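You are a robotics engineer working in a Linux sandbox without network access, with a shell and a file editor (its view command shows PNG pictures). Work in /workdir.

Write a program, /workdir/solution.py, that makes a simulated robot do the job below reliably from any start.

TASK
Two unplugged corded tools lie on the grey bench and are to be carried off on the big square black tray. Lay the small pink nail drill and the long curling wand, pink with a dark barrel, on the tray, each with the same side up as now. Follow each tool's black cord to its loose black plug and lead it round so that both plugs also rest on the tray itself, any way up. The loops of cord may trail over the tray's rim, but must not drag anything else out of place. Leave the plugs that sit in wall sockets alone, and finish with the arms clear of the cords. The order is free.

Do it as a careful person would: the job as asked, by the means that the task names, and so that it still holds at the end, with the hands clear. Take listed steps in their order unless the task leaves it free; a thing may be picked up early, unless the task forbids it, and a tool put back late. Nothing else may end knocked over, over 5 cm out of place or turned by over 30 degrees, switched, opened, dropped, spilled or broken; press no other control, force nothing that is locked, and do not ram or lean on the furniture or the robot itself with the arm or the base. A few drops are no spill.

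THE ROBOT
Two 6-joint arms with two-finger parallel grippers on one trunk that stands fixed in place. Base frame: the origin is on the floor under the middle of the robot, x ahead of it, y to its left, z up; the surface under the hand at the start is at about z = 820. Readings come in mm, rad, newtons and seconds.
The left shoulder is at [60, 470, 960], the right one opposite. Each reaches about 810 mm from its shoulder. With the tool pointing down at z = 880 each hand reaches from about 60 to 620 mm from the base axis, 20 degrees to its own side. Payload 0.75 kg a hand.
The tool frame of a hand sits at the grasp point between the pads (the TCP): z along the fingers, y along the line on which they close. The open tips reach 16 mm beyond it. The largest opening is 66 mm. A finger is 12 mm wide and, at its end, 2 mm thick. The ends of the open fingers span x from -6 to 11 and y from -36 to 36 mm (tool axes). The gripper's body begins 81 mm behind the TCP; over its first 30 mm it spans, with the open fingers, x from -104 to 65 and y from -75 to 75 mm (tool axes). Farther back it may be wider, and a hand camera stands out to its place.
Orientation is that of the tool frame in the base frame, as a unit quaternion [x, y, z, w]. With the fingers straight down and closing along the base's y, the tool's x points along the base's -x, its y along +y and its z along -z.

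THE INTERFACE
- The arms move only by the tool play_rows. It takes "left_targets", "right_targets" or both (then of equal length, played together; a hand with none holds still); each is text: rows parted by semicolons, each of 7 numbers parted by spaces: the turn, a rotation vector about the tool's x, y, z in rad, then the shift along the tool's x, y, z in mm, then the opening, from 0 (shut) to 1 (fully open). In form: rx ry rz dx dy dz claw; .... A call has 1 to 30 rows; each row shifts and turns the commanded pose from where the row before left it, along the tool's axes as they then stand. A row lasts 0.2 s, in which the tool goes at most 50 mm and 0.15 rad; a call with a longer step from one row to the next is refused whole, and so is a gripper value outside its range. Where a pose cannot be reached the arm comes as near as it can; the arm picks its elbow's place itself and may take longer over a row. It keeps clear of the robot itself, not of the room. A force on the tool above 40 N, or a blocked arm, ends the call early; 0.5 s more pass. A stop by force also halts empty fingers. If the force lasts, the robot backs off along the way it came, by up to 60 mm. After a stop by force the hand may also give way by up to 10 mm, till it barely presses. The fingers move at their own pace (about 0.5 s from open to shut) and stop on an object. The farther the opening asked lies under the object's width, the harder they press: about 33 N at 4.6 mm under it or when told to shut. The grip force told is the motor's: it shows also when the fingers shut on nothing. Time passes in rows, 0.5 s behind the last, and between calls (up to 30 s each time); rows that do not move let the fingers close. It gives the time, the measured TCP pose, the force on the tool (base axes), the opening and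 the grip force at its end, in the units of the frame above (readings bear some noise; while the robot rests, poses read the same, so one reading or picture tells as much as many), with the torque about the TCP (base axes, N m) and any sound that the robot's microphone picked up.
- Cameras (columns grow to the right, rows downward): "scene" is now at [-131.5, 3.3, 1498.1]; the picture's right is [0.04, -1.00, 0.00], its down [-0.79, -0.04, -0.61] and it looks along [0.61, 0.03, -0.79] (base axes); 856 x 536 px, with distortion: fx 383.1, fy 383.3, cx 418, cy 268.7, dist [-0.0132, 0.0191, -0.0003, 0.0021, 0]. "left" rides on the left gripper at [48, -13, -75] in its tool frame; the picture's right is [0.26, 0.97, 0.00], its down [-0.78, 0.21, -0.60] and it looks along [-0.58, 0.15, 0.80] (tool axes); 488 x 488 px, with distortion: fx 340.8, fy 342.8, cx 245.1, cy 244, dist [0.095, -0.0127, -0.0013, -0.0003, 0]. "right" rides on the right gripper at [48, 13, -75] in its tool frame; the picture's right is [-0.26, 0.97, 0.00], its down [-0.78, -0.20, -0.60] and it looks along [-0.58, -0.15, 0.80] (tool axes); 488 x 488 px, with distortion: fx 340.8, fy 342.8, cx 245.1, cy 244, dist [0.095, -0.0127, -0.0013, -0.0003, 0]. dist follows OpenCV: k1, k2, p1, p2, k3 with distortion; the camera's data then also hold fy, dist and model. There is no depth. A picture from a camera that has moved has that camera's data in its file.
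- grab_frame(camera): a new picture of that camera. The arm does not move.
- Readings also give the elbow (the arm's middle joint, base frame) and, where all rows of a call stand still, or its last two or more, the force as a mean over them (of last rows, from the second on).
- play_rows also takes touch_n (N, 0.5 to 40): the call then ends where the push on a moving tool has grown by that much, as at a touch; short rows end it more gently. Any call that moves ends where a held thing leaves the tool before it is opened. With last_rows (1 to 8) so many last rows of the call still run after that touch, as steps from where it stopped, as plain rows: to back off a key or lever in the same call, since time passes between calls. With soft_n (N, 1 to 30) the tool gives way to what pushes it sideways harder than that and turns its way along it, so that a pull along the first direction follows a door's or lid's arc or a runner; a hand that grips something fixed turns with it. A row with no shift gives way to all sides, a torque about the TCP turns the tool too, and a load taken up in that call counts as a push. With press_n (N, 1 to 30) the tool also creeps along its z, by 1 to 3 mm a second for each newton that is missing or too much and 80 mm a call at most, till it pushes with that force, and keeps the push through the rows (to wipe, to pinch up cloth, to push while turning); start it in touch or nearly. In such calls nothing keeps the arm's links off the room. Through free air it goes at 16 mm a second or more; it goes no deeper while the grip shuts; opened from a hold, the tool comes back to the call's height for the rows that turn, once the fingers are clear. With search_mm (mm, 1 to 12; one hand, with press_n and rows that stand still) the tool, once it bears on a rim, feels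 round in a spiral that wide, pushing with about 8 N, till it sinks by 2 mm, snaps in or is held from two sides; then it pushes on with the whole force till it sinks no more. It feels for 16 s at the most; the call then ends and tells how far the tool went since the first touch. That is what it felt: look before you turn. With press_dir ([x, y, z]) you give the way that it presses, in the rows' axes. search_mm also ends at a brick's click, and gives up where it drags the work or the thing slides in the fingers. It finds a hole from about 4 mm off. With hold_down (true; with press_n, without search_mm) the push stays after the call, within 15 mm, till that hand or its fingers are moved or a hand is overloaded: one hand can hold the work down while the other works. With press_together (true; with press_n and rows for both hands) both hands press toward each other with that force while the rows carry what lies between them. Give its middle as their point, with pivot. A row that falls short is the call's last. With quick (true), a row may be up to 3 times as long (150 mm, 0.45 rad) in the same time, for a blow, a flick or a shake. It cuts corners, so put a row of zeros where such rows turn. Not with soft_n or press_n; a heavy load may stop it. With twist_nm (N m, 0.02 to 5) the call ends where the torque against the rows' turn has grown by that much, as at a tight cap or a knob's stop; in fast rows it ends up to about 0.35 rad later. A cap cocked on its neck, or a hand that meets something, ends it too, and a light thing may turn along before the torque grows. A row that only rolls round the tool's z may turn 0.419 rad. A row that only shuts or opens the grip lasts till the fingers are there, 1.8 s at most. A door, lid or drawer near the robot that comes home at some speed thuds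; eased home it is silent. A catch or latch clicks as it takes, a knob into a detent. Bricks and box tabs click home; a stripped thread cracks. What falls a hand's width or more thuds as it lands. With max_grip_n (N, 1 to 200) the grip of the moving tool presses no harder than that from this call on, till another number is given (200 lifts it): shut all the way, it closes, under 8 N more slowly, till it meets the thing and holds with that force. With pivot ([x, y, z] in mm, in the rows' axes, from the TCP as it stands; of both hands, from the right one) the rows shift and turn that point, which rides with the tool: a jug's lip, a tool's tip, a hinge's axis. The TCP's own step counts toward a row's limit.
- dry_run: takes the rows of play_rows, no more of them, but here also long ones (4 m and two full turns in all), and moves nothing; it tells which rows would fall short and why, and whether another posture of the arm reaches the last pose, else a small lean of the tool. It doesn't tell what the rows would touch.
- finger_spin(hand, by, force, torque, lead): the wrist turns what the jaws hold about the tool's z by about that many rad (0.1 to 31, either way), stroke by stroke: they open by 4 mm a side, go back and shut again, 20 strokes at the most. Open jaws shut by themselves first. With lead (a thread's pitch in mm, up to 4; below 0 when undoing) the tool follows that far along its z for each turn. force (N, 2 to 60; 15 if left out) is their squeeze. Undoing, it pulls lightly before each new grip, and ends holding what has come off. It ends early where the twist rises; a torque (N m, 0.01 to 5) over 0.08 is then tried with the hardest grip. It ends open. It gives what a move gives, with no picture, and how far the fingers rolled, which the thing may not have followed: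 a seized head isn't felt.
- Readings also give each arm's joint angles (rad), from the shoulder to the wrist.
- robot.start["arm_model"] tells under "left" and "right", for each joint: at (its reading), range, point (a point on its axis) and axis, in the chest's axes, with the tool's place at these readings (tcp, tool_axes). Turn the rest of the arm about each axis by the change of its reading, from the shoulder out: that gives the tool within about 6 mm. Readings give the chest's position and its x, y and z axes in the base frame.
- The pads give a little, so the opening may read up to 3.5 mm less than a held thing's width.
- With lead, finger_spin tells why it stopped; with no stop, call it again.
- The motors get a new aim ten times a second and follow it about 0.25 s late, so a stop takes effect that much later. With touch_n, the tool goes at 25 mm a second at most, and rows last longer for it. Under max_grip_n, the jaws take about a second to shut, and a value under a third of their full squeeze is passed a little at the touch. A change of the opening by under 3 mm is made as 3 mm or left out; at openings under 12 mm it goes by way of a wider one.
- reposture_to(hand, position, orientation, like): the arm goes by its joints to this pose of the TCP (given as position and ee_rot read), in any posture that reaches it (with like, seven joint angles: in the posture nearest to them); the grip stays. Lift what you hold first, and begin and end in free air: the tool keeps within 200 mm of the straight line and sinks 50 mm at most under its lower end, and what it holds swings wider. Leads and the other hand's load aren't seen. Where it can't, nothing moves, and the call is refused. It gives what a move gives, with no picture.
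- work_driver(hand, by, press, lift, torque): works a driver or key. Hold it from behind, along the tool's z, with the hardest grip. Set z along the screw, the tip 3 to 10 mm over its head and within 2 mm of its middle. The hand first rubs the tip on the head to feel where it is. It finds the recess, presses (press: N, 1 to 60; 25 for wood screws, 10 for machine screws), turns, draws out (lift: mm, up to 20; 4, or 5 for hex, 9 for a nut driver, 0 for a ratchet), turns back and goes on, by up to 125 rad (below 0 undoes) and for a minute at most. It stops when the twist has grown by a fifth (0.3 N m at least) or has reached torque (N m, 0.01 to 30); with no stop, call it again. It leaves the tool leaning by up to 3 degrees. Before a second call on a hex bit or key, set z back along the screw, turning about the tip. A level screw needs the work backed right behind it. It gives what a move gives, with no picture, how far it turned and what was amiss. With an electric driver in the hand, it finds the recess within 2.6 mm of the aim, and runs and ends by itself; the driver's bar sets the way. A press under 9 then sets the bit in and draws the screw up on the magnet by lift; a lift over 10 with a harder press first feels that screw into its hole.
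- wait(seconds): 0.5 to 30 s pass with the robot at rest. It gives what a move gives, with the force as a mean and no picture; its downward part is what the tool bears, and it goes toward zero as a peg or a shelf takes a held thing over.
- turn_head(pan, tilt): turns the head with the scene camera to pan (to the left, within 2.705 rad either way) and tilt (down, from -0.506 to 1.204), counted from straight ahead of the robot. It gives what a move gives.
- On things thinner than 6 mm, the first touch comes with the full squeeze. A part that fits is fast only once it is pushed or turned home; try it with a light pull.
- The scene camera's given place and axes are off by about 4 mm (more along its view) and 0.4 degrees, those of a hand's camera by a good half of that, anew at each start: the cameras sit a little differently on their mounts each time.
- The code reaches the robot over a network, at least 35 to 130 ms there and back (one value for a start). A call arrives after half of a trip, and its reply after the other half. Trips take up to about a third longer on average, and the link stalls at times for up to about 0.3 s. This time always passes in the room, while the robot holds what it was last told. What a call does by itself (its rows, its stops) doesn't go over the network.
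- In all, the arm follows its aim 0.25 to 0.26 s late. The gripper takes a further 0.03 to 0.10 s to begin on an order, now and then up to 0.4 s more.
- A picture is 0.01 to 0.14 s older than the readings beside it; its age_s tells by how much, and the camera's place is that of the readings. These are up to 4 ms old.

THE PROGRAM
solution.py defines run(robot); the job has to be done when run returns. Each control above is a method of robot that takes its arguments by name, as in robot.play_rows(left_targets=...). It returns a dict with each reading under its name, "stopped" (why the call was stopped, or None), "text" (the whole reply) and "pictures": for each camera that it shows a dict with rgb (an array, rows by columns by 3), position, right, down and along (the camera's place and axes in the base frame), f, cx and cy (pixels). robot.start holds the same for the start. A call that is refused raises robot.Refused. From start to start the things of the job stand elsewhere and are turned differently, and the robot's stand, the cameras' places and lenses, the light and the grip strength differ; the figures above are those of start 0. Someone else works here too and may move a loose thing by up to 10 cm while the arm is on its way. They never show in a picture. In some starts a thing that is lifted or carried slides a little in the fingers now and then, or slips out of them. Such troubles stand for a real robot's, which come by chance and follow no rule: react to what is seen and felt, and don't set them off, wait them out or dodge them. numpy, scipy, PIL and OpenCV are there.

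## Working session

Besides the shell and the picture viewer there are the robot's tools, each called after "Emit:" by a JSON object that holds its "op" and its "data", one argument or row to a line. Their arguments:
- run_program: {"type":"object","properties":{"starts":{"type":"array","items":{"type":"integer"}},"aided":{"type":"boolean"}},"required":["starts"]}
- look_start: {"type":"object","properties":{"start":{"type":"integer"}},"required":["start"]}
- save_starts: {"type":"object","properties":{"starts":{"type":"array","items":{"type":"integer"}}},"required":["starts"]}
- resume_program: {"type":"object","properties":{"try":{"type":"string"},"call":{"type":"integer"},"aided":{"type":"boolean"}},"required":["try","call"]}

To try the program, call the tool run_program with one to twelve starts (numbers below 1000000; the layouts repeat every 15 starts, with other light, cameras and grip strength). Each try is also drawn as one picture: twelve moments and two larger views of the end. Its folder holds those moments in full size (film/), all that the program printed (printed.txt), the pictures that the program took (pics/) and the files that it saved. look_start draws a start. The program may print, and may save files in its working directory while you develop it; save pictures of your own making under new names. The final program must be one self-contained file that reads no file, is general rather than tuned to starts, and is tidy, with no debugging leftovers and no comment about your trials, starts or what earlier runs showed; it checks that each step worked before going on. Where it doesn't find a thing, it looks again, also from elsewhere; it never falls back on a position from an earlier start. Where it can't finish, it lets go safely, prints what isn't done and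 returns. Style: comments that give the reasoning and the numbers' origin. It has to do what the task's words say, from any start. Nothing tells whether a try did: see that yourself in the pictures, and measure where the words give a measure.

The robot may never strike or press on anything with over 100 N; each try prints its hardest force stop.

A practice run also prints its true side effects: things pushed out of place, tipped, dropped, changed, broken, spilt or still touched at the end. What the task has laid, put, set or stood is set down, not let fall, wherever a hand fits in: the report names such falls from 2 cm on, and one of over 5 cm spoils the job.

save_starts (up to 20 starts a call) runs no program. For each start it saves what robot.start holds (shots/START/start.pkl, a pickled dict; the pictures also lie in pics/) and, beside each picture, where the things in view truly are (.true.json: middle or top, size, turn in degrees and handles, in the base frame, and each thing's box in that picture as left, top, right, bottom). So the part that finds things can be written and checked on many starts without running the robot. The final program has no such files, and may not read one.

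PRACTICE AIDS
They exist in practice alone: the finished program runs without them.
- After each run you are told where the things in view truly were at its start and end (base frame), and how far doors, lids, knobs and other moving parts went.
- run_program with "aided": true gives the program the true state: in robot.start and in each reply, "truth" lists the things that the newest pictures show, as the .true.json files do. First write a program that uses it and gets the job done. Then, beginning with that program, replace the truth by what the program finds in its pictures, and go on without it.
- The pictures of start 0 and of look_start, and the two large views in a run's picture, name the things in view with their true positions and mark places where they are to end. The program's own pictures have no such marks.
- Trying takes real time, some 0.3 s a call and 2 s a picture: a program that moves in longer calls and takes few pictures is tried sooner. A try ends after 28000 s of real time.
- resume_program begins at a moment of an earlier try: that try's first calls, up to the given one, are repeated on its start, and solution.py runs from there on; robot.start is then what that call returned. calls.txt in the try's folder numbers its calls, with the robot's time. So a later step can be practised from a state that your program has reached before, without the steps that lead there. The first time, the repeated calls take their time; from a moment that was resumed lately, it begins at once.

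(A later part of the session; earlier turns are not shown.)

View /workdir/view/a.png

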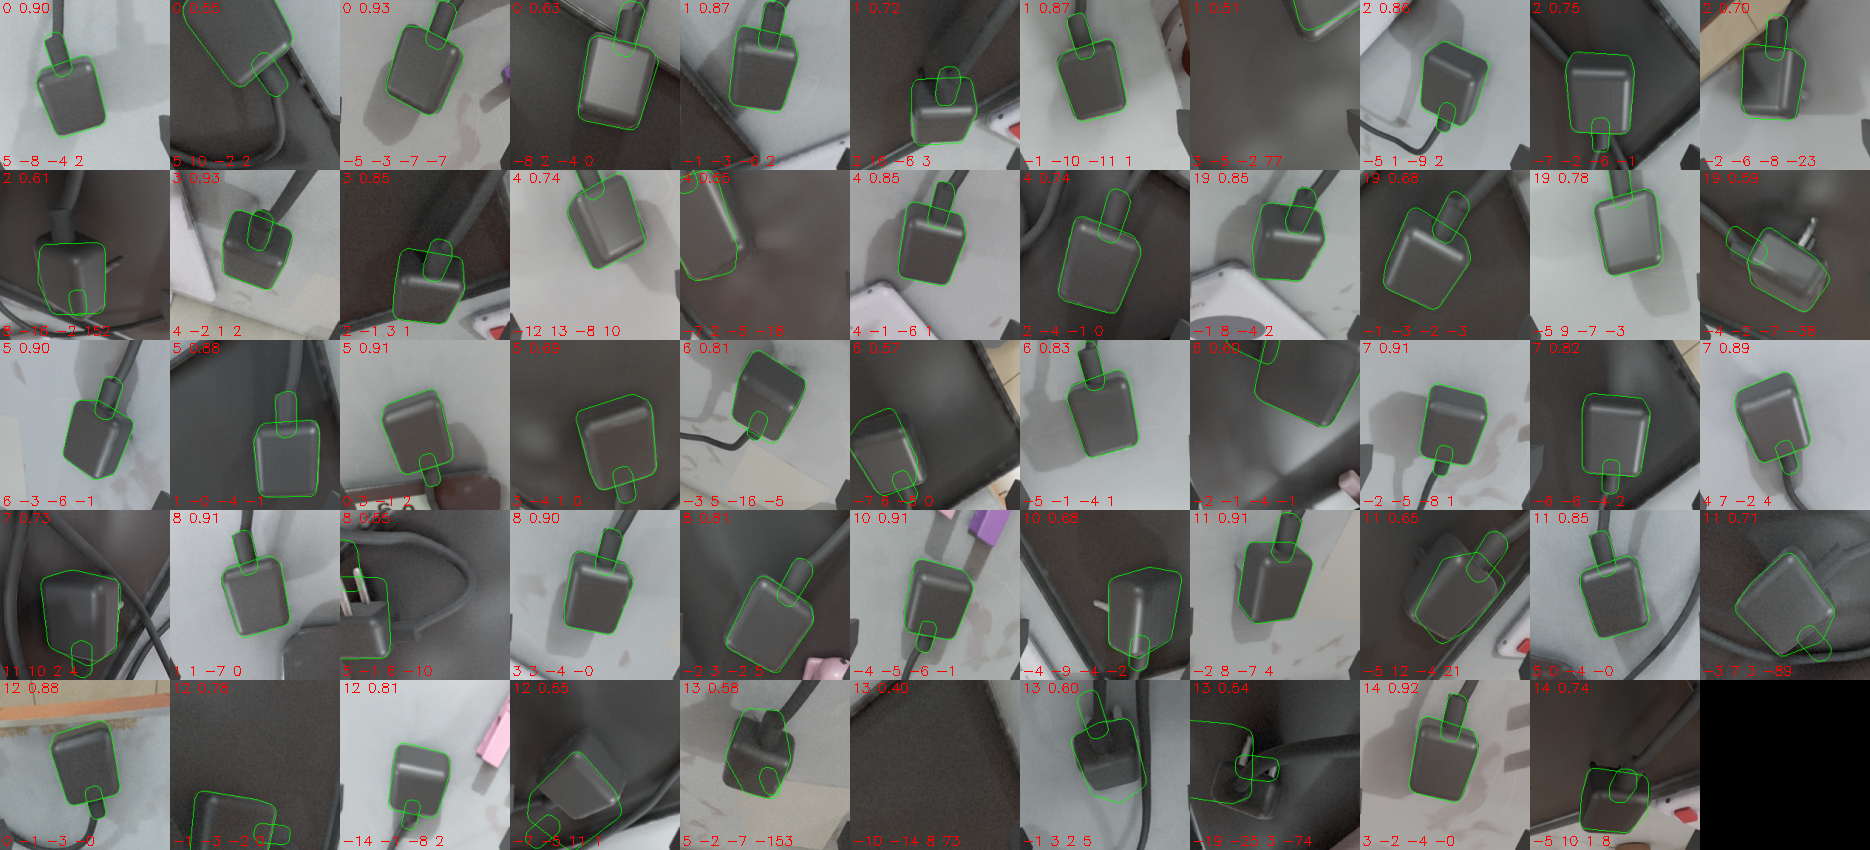

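View /workdir/view/b.png

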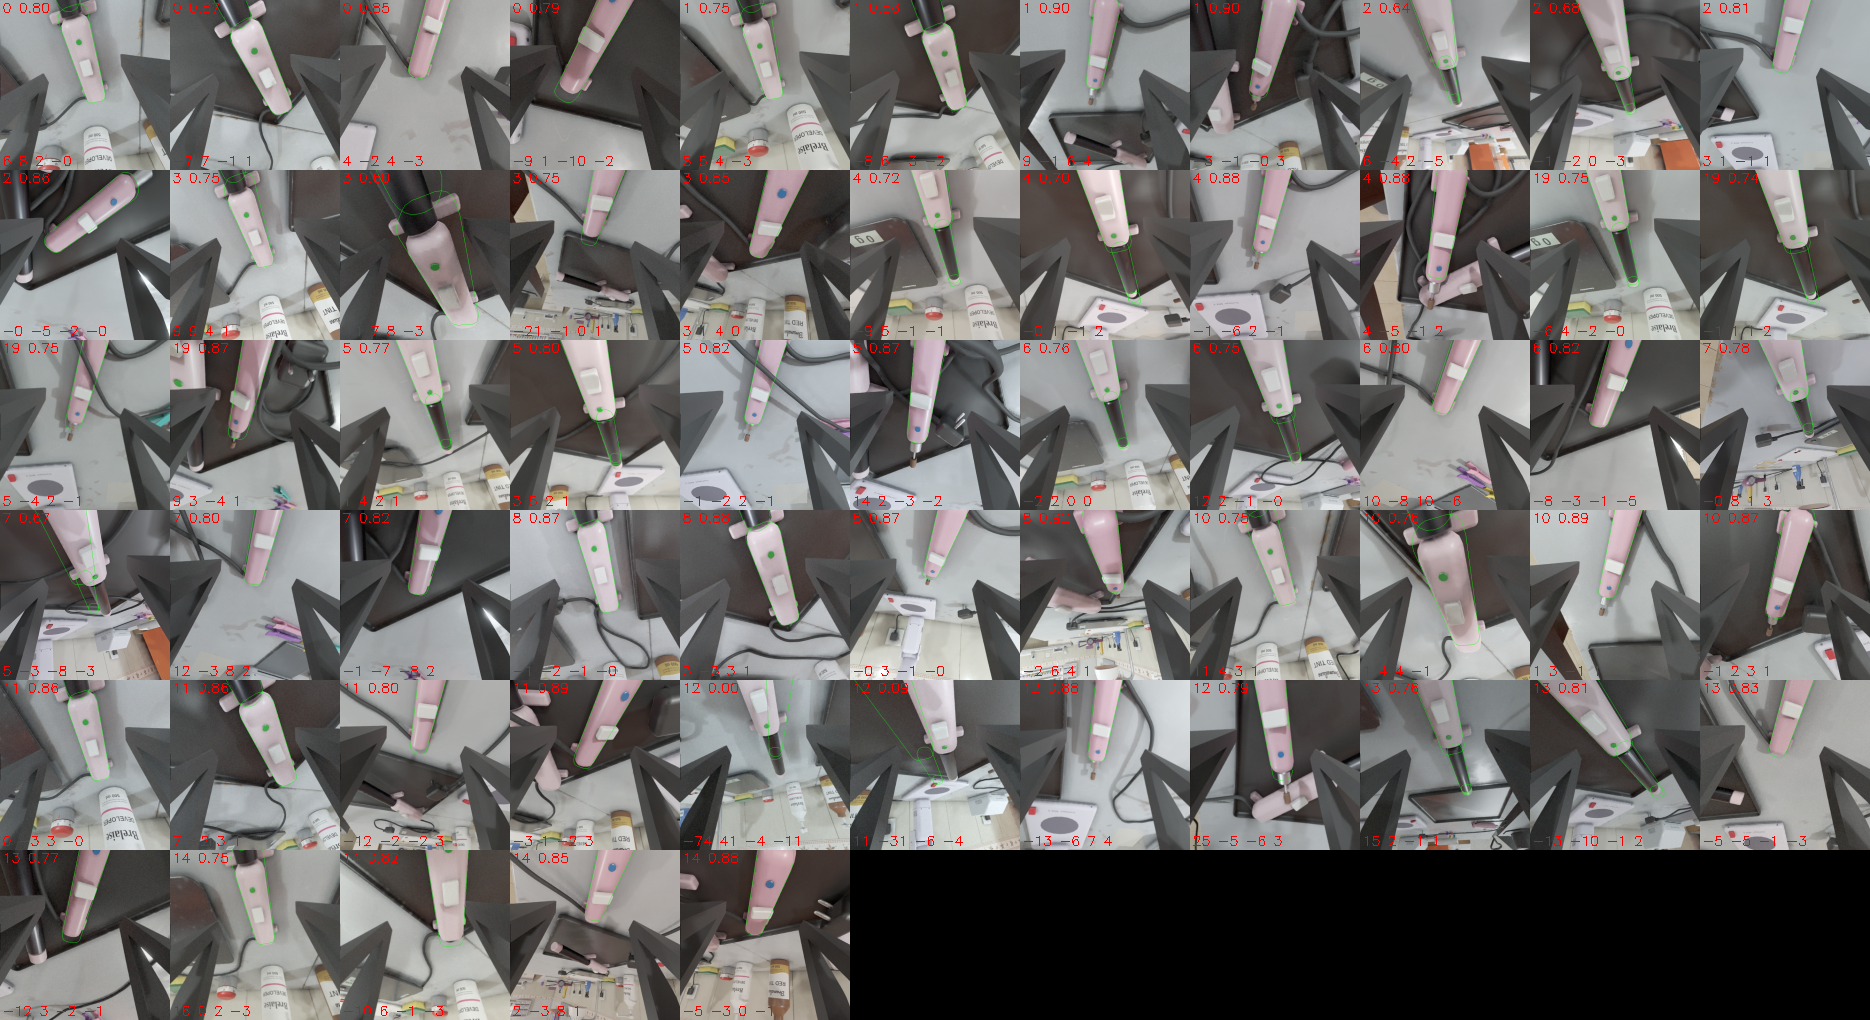

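```bash
cd /workdir/dev && sed -i 's/HOVER \* axes\[:, \[0, -1\], :, 2\]/HOVER * axes[..., 2][:, [0, -1]]/' parts/75_plan.py && time python3 t5.py 2>&1 | tail -22
```

```text
0 | 5.2 TR62 PR62 [(5.0, [0, 1]), (5.7, [0, 0, 1]), (6.3, [1,  15s | 10.2 TL69 PL215 [(10.7, [1, 0]), (11.1, [0, 1]), (11.6, [1,  24s
1 | 5.4 TR84 PR239 [(5.3, [0, 1]), (6.4, [1, 0]), (6.7, [0, 0,  17s | 9.2 PL62 TL86 [(9.4, [0, 1]), (9.5, [1, 0]), (9.7, [0, 1,  24s
2 | 10.9 TR188 PR265 [(10.7, [0, 1]), (10.9, [0, 0, 1]), (11.2, [ 22s | 5.6 PL352 TL87 [(5.5, [1, 0]), (5.9, [1, 0]), (6.4, [1, 1,  21s
3 | 10.7 TR62 PR232 [(10.3, [0, 1]), (10.9, [1, 0]), (11.8, [0,  20s | 6.9 PL291 TL62 [(7.5, [1, 0]), (7.9, [0, 1]), (9.2, [0, 0,  23s
19 | 4.5 PR113 TR62 [(4.7, [1, 0]), (5.0, [0, 1, 0]), (5.3, [0,  23s | 14.1 PL211 TL151 [(11.8, [1, 0]), (14.3, [0, 0, 1]), (14.8, [ 14s
4 | 4.9 TR87 PR188 [(4.8, [1, 0]), (4.8, [0, 1]), (5.5, [1, 0,  22s | 12.0 PL177 TL62 [(15.0, [0, 1, 0]), (15.9, [1, 0]), (17.0, [ 18s
5 | 5.1 PR66 TR62 [(5.1, [1, 0]), (6.2, [1, 0]), (6.8, [0, 1]) 19s | 7.5 TL62 PL316 [(8.4, [0, 1]), (9.3, [0, 1, 0]), (9.8, [0,  22s
6 | 7.7 TR62 PR233 [(7.8, [0, 1]), (8.0, [1, 0]), (8.3, [0, 1,  23s | 6.0 TL66 PL237 [(6.2, [0, 1]), (6.5, [1, 0, 0]), (7.5, [1,  22s
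8 | 3.6 TR62 PR106 [(3.6, [0, 1]), (5.3, [1, 0]), (6.3, [1, 0]) 10s | 14.0 TL62 PL275 [(13.9, [0, 1]), (15.4, [0, 0, 1]), (15.8, [ 16s
7 | 9.2 PR121 TR84 [(9.7, [1, 0]), (10.3, [1, 1, 0]), (10.6, [1 23s | 5.2 TL88 PL80 [(5.3, [0, 1]), (5.8, [1, 0]), (6.6, [1, 0,  20s
10 | 9.3 TR62 PR62 [(9.3, [0, 1])] 11s | 7.1 PL208 TL83 [(7.9, [0, 1, 0]), (8.2, [1, 0]), (8.3, [1,  24s
11 | 5.5 TR65 PR109 [(5.3, [0, 1])] 10s | 7.3 PL272 TL64 [(8.1, [1, 0]), (9.3, [1, 1, 0]), (9.5, [1,  19s
12 | 4.7 TR64 PR153 [(4.6, [0, 1])] 8s | 7.6 TL83 PL62 [(7.2, [0, 1]), (8.2, [0, 1, 1]), (8.4, [0,  18s
13 | 5.0 PR62 TR62 [(4.7, [1, 0]), (5.3, [1, 0]), (14.4, [0, 1] 14s | 8.6 PL196 TL80 TL69 [(8.8, [1, 0, 0]), (9.2, [1, 0]), (9.2, [0,  22s
14 | 10.9 TR97 PR62 [(10.8, [0, 1]), (11.0, [1, 0]), (12.0, [0,  17s | 6.6 TL73 PL245 [(8.2, [1, 0]), (8.7, [0, 1]), (9.8, [1, 1,  21s
real	5m35.229s
user	9m58.528s
sys	0m33.880s
```

View /workdir/view/a.png

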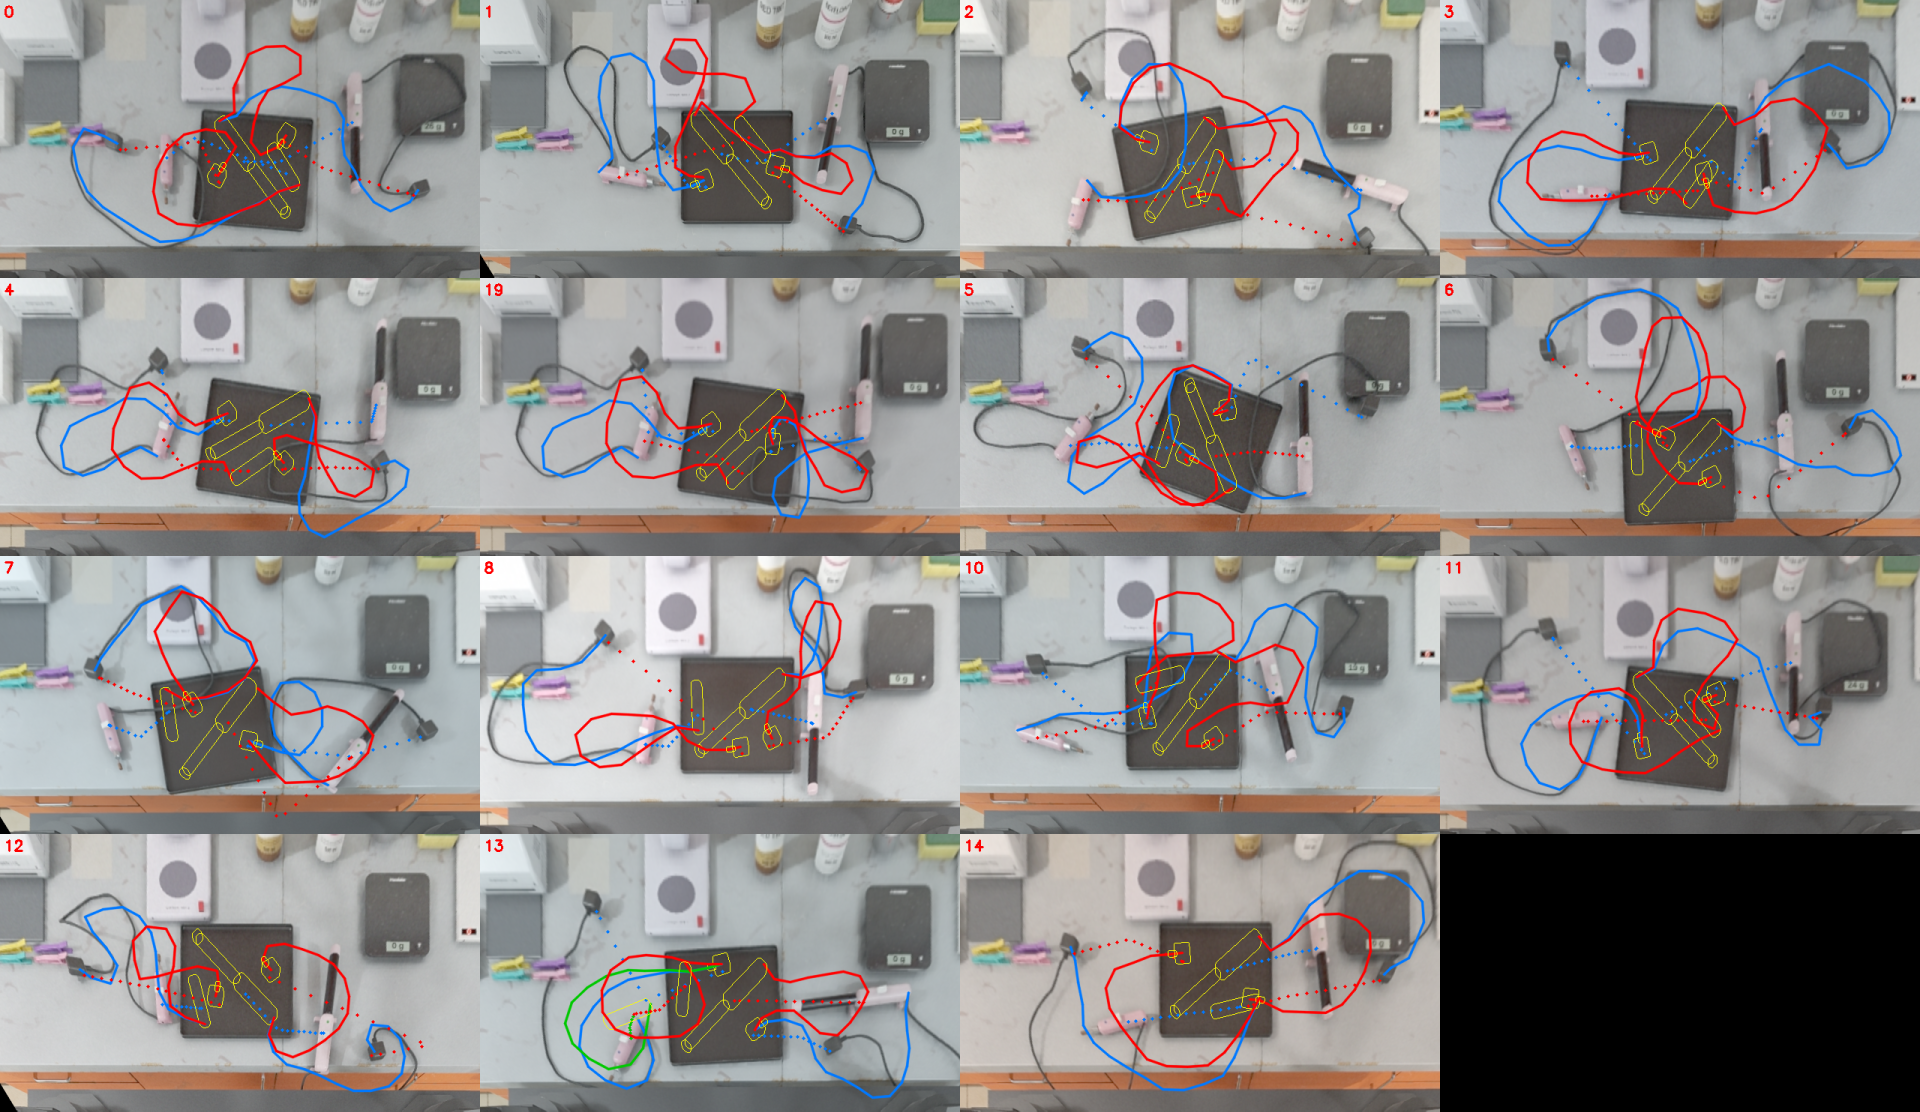

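```bash
cd /workdir && ls dev dev/parts runs && wc -l dev/parts/*.py && cat dev/parts/00_head.py dev/parts/10_things.py dev/parts/20_view.py
```

```text
dev:
base0.py
camerr.py
col.py
crop.py
data.py
draw.py
exp2.py
exp3.py
fit.py
fit2.py
lay.py
mont.py
over.py
parts
seq.py
sheet.py
sol.py
surveys.pkl
t1.py
t2.py
t3.py
t4.py
t5.py
z.py

dev/parts:
00_head.py
10_things.py
20_view.py
30_find.py
40_cords.py
50_survey.py
55_close.py
60_model.py
65_reach.py
70_bench.py
75_plan.py
99_dev.py

runs:
002_start0
003_start0
003_start9
004_start0
004_start12
004_start4
004_start8
005_start1
005_start10
005_start11
005_start13
005_start14
005_start19
005_start2
005_start3
005_start5
005_start6
005_start7
   97 dev/parts/00_head.py
   64 dev/parts/10_things.py
  134 dev/parts/20_view.py
   90 dev/parts/30_find.py
  152 dev/parts/40_cords.py
   85 dev/parts/50_survey.py
   78 dev/parts/55_close.py
  126 dev/parts/60_model.py
   42 dev/parts/65_reach.py
  105 dev/parts/70_bench.py
  290 dev/parts/75_plan.py
    8 dev/parts/99_dev.py
 1271 total
"""Lay a nail drill, a curling wand and their two plugs on the black tray.

The program works in rounds. It parks the arms, surveys the bench with the head
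camera and traces each cord from its tool to its plug. It then tries out many ways
of carrying the next thing on a model of the cord, and takes the one that drags
nothing and leaves the loop on the bench. The hand camera guides each grasp. The
next survey checks the result, and whatever is not on the tray is taken again.

Units are mm, rad and N; places are in the base frame.
"""
import copy
from types import SimpleNamespace

import cv2
import numpy as np
from scipy import ndimage
from scipy.spatial.transform import Rotation

UP = np.array([0.0, 0.0, 1.0])
BENCH_Z = 820.0                 # given with the task
TRAY_HALF = 150.0               # the tray is 300 mm square,
TRAY_INNER = 145.0              # with a rim about 5 mm thick
TRAY_FLOOR = BENCH_Z + 4.0
TRAY_RIM = BENCH_Z + 14.0
CORD_RADIUS = 3.5


# ---------------------------------------------------------------- geometry

def wrap(angle):
    return (angle + np.pi) % (2 * np.pi) - np.pi


def length(v):
    return np.linalg.norm(v, axis=-1)


def unit(v):
    return v / np.maximum(length(v), 1e-9)[..., None]


def heading(v):
    return np.arctan2(v[..., 1], v[..., 0])


def along(angle):
    """The level unit vector(s) with this heading."""
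    return np.stack([np.cos(angle), np.sin(angle), np.zeros_like(angle)], -1)


def turn(vector):
    """Rotation matrices for rotation vectors of any leading shape."""
    vector = np.asarray(vector, float)
    return Rotation.from_rotvec(vector.reshape(-1, 3)).as_matrix().reshape(vector.shape + (3,))


def turn_z(angle):
    return turn(np.multiply.outer(angle, UP))


def resample(line, count):
    """So many points, evenly spaced along a polyline."""
    run = np.r_[0, np.cumsum(length(np.diff(line, axis=0)))]
    at = np.linspace(0, run[-1], count)
    return np.stack([np.interp(at, run, column) for column in line.T], -1)


def ramp(value, zero, one):
    """A soft threshold: 0 at `zero`, 1 at `one`."""
    return np.clip((value - zero) / (one - zero), 0.0, 1.0)


def rounded_box(low, high, radius):
    """Points whose convex hull is a box with rounded edges."""
    low, high = np.add(low, radius), np.subtract(high, radius)
    grid = np.stack(np.meshgrid(*[[-1, -0.45, -0.01, 0.01, 0.45, 1]] * 3), -1).reshape(-1, 3)
    normals = unit(grid[np.abs(grid).max(1) == 1])
    return np.where(normals > 0, high, low) + radius * normals


def climb(score, start, steps, halvings=4):
    """Pattern search for the maximum of `score`; returns (value, parameters)."""
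    best, steps = np.array(start, float), np.array(steps, float)
    value = score(best)
    for _ in range(halvings):
        for _ in range(12):
            before = value
            for move in np.diag(steps)[steps > 0]:
                for trial in (best + move, best - move):
                    result = score(trial)
                    if result > value:
                        value, best = result, trial
                        break
            if value == before:
                break
        steps /= 2
    return value, best
# ---------------------------------------------------------------- the things

class Shape:
    """A thing's measures. Its frame sits in the middle of the part that is gripped,
    with x pointing away from the cord and z up."""

    def __init__(self, name, size, rounding, rest, anchor, outline, grasp):
        self.name = name
        self.size = np.array(size, float)
        self.body = rounded_box(-self.size / 2, self.size / 2, rounding)
        self.rest = rest                            # the frame's height over its support
        self.anchor = np.array([anchor, 0.0, 0.0])  # where the cord begins
        self.discs = np.array(outline, float)       # the footprint as discs: x, y, radius
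        self.grasp = np.array(grasp, float)         # the TCP's place


# Measured on the things. The fingers keep off the rocker switches, which sit on top
# near the middle of both bodies, and take the tools near their centres of mass.
DRILL = Shape("nail drill", (130, 28, 28), 10, 14, -65,
              [(-52, 0, 21), (-26, 0, 15), (0, 0, 15), (26, 0, 15), (52, 0, 15),
               (74, 0, 9), (92, 0, 6), (110, 0, 6)], (-14, 0, 8))
WAND = Shape("curling wand", (140, 34, 34), 10, 25, -70,
             [(-57, -11, 13), (-57, 11, 13), (-30, 0, 18), (0, 0, 18), (30, 0, 18), (55, 0, 18),
              (70, -22, 10), (70, 22, 10), (85, 0, 13), (110, 0, 13), (135, 0, 13),
              (162, 0, 13), (190, 0, 13), (217, 0, 15)], (38, 0, 2))
PLUG = Shape("plug", (39, 35, 25), 5, 30, -36, [(0, 0, 26), (-28, 0, 8)], (0, 0, -1))
CORD_LENGTH = {DRILL: 870.0, WAND: 770.0}   # from the tool's rear end to the plug's sleeve

WAND_BARREL = rounded_box((66, -12.5, -12.5), (220, 12.5, 12.5), 11)
WAND_TIP = rounded_box((212, -12.5, -12.5), (230, 12.5, 12.5), 8)
PLUG_SLEEVE = rounded_box((-37, -5.5, -5.5), (-15, 5.5, 5.5), 4)
TRAY_SIZE = (2 * TRAY_HALF, 2 * TRAY_HALF, TRAY_RIM - BENCH_Z)
SCALE_SIZE = (220, 170, 18)
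MIXER_SIZE = (270, 170, 20)     # its foot; the column stands at the far end


class Pose:
    """A place, a heading of the x axis and a roll about it."""

    def __init__(self, position, yaw, roll=0.0):
        self.position, self.yaw, self.roll = np.array(position, float), float(yaw), float(roll)
        cy, sy, cr, sr = np.cos(yaw), np.sin(yaw), np.cos(roll), np.sin(roll)
        self.axes = np.array([[cy, -sy * cr, sy * sr], [sy, cy * cr, -cy * sr], [0, sr, cr]])

    def place(self, points):
        return np.asarray(points, float) @ self.axes.T + self.position

    def local(self, points):
        return (points - self.position) @ self.axes


def standing_box(size):
    return rounded_box((-size[0] / 2, -size[1] / 2, 0), (size[0] / 2, size[1] / 2, size[2]), 4)


def outside(pose, size, points):
    """How far the points lie outside a box's footprint; negative inside."""
    return (np.abs(pose.local(points)[..., :2]) - np.array(size[:2]) / 2).max(-1)


def parts_of(shape, pose):
    """A thing's convex parts, for its silhouette."""
    extras = {DRILL: [], WAND: [WAND_BARREL, WAND_TIP], PLUG: [PLUG_SLEEVE]}[shape]
    return [pose.place(part) for part in [shape.body] + extras]
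# ---------------------------------------------------------------- pictures

CELL = 2.0      # of the bench map: a little under one pixel of the head camera
MAP_X = np.arange(40.0, 920.0, CELL)
MAP_Y = np.arange(-800.0, 800.0, CELL)
GRID = np.stack(np.meshgrid(MAP_X, MAP_Y, [0.0], indexing="ij"), -1)[:, :, 0]


def cell_of(points):
    i = np.clip(((points[..., 0] - MAP_X[0]) / CELL + 0.5).astype(int), 0, len(MAP_X) - 1)
    j = np.clip(((points[..., 1] - MAP_Y[0]) / CELL + 0.5).astype(int), 0, len(MAP_Y) - 1)
    return i, j


def marked(points):
    mask = np.zeros(GRID.shape[:2], bool)
    mask[cell_of(points)] = True
    return mask


def blur(image, sigma):
    return cv2.GaussianBlur(image.astype(np.float32), (0, 0), sigma)


def distance_to(mask):
    """For each map cell, the distance in mm to the nearest cell of the mask."""
    return cv2.distanceTransform((~mask).astype(np.uint8), cv2.DIST_L2, 5).clip(0, 1e4) * CELL


def grown(mask, radius):
    return distance_to(mask) <= radius


def opened(mask, radius):
    """The parts of a map mask into which a disc of this radius fits."""
    return grown(distance_to(~mask) > radius, radius)


class View:
    """One picture, with its colours measured against the bench's grey, which takes
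    out the light and the camera's colour cast."""

    def __init__(self, picture, bench_points, grey=None):
        self.lens = picture
        self.eye = np.array(picture["position"], float)
        self.axes = np.stack([picture["right"], picture["down"], picture["along"]], 1)
        rgb = picture["rgb"].astype(np.float32)
        self.shape = rgb.shape[:2]
        self.grey = self.bench_grey(rgb, bench_points, grey)
        rgb /= self.grey
        self.light = rgb.mean(2)
        self.red = blur(rgb[..., 0] - rgb[..., 1], 0.7)
        self.blue = blur(rgb[..., 2] - rgb[..., 1], 0.7)
        # Against the bench's 1.0, black plastic reads 0.2 to 0.45 and shadows from 0.55.
        self.dark = ramp(self.light, 0.6, 0.43)
        # Red over green is 0.15 on the wand, 0.28 on the drill and under 0.07 on stains.
        # Orange and brown lack blue; purple has too much of it.
        self.pink = (ramp(self.red, 0.05, 0.11) * ramp(self.light, 0.45, 0.7)
                     * ramp(self.blue, -0.09, -0.04) * ramp(self.blue - 0.5 * self.red, 0.05, 0.0))
        # Yellow, teal and purple, which neither a tool nor the bench has.
        self.gaudy = ramp(np.maximum(np.abs(self.blue), -self.red), 0.15, 0.25)

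    def bench_grey(self, rgb, points, known):
        """The median colour at places of bare bench; the known one if too few are in view."""
        u, v = np.round(self.project(points)).astype(int).T
        seen = (u >= 0) & (v >= 0) & (u < self.shape[1]) & (v < self.shape[0])
        colours = rgb[v[seen], u[seen]]
        if known is None and len(colours) < 200:
            colours = rgb.reshape(-1, 3)
        level = np.percentile(colours[:, 1], 80) if known is None else known[1]
        colours = colours[colours[:, 1] > 0.6 * level]
        if len(colours) < 200 and known is not None:
            return known
        green = np.median(colours[:, 1])
        return (green * np.median(colours / colours[:, 1:2], 0)).astype(np.float32)

    def project(self, points):
        q = (points - self.eye) @ self.axes
        depth = np.maximum(q[..., 2], 5.0)
        x, y = q[..., 0] / depth, q[..., 1] / depth
        k1, k2, p1, p2, k3 = self.lens.get("dist", np.zeros(5))
        r2 = np.minimum(x * x + y * y, 3.0)     # the lens model holds only inside the picture
        gain = 1 + r2 * (k1 + r2 * (k2 + r2 * k3))
        u = x * gain + 2 * p1 * x * y + p2 * (r2 + 2 * x * x)
        v = y * gain + 2 * p2 * x * y + p1 * (r2 + 2 * y * y)
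        return np.stack([self.lens["f"] * u + self.lens["cx"],
                         self.lens.get("fy", self.lens["f"]) * v + self.lens["cy"]], -1)

    def steepness(self):
        """For each pixel, the sine of the angle at which it looks down."""
        v, u = np.indices(self.shape)
        rays = np.dstack([u - self.lens["cx"], v - self.lens["cy"], np.full(self.shape, self.lens["f"])])
        return -unit(rays) @ self.axes[2]

    def at_height(self, points, z):
        """The points moved along their lines of sight to the height z."""
        ray = points - self.eye
        return self.eye + ray * ((z - self.eye[2]) / ray[..., 2])[..., None]

    def sample(self, image, points):
        """The image's values at a two-dimensional array of points."""
        return cv2.remap(image.astype(np.float32), self.project(points).astype(np.float32), None,
                         cv2.INTER_LINEAR)

    def from_above(self, image, z):
        """The image as a bench map, true for what lies at the height z."""
        return self.sample(image, GRID + z * UP)

    def cover(self, parts):
        """(window, share of each of its pixels) that these convex parts cover."""
        hulls = [cv2.convexHull(self.project(p).clip(-2e3, 3e3).astype(np.float32))[:, 0]
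                 for p in parts]
        corners, limit = np.vstack(hulls), np.array(self.shape[::-1])
        low = np.clip(np.floor(corners.min(0)) - 1, 0, limit - 1).astype(int)
        high = np.clip(np.ceil(corners.max(0)) + 2, low + 1, limit).astype(int)
        width, height = high - low
        fine = 6 if width * height < 4000 else 3
        canvas = np.zeros((height * fine, width * fine), np.uint8)
        for hull in hulls:
            fixed_point = (((hull - low + 0.5) * fine - 0.5) * 16).astype(np.int32)
            cv2.fillConvexPoly(canvas, fixed_point, 255, shift=4)
        share = cv2.resize(canvas, (width, height), interpolation=cv2.INTER_AREA) / np.float32(255)
        return (slice(low[1], high[1]), slice(low[0], high[0])), share

    def mask(self, parts):
        image = np.zeros(self.shape, np.float32)
        window, share = self.cover(parts)
        image[window] = share
        return image

    def overlap(self, vote, parts):
        """The sum of the pixels' votes, for or against, inside the parts' silhouette."""
        window, share = self.cover(parts)
        return float((vote[window] * share).sum())
```

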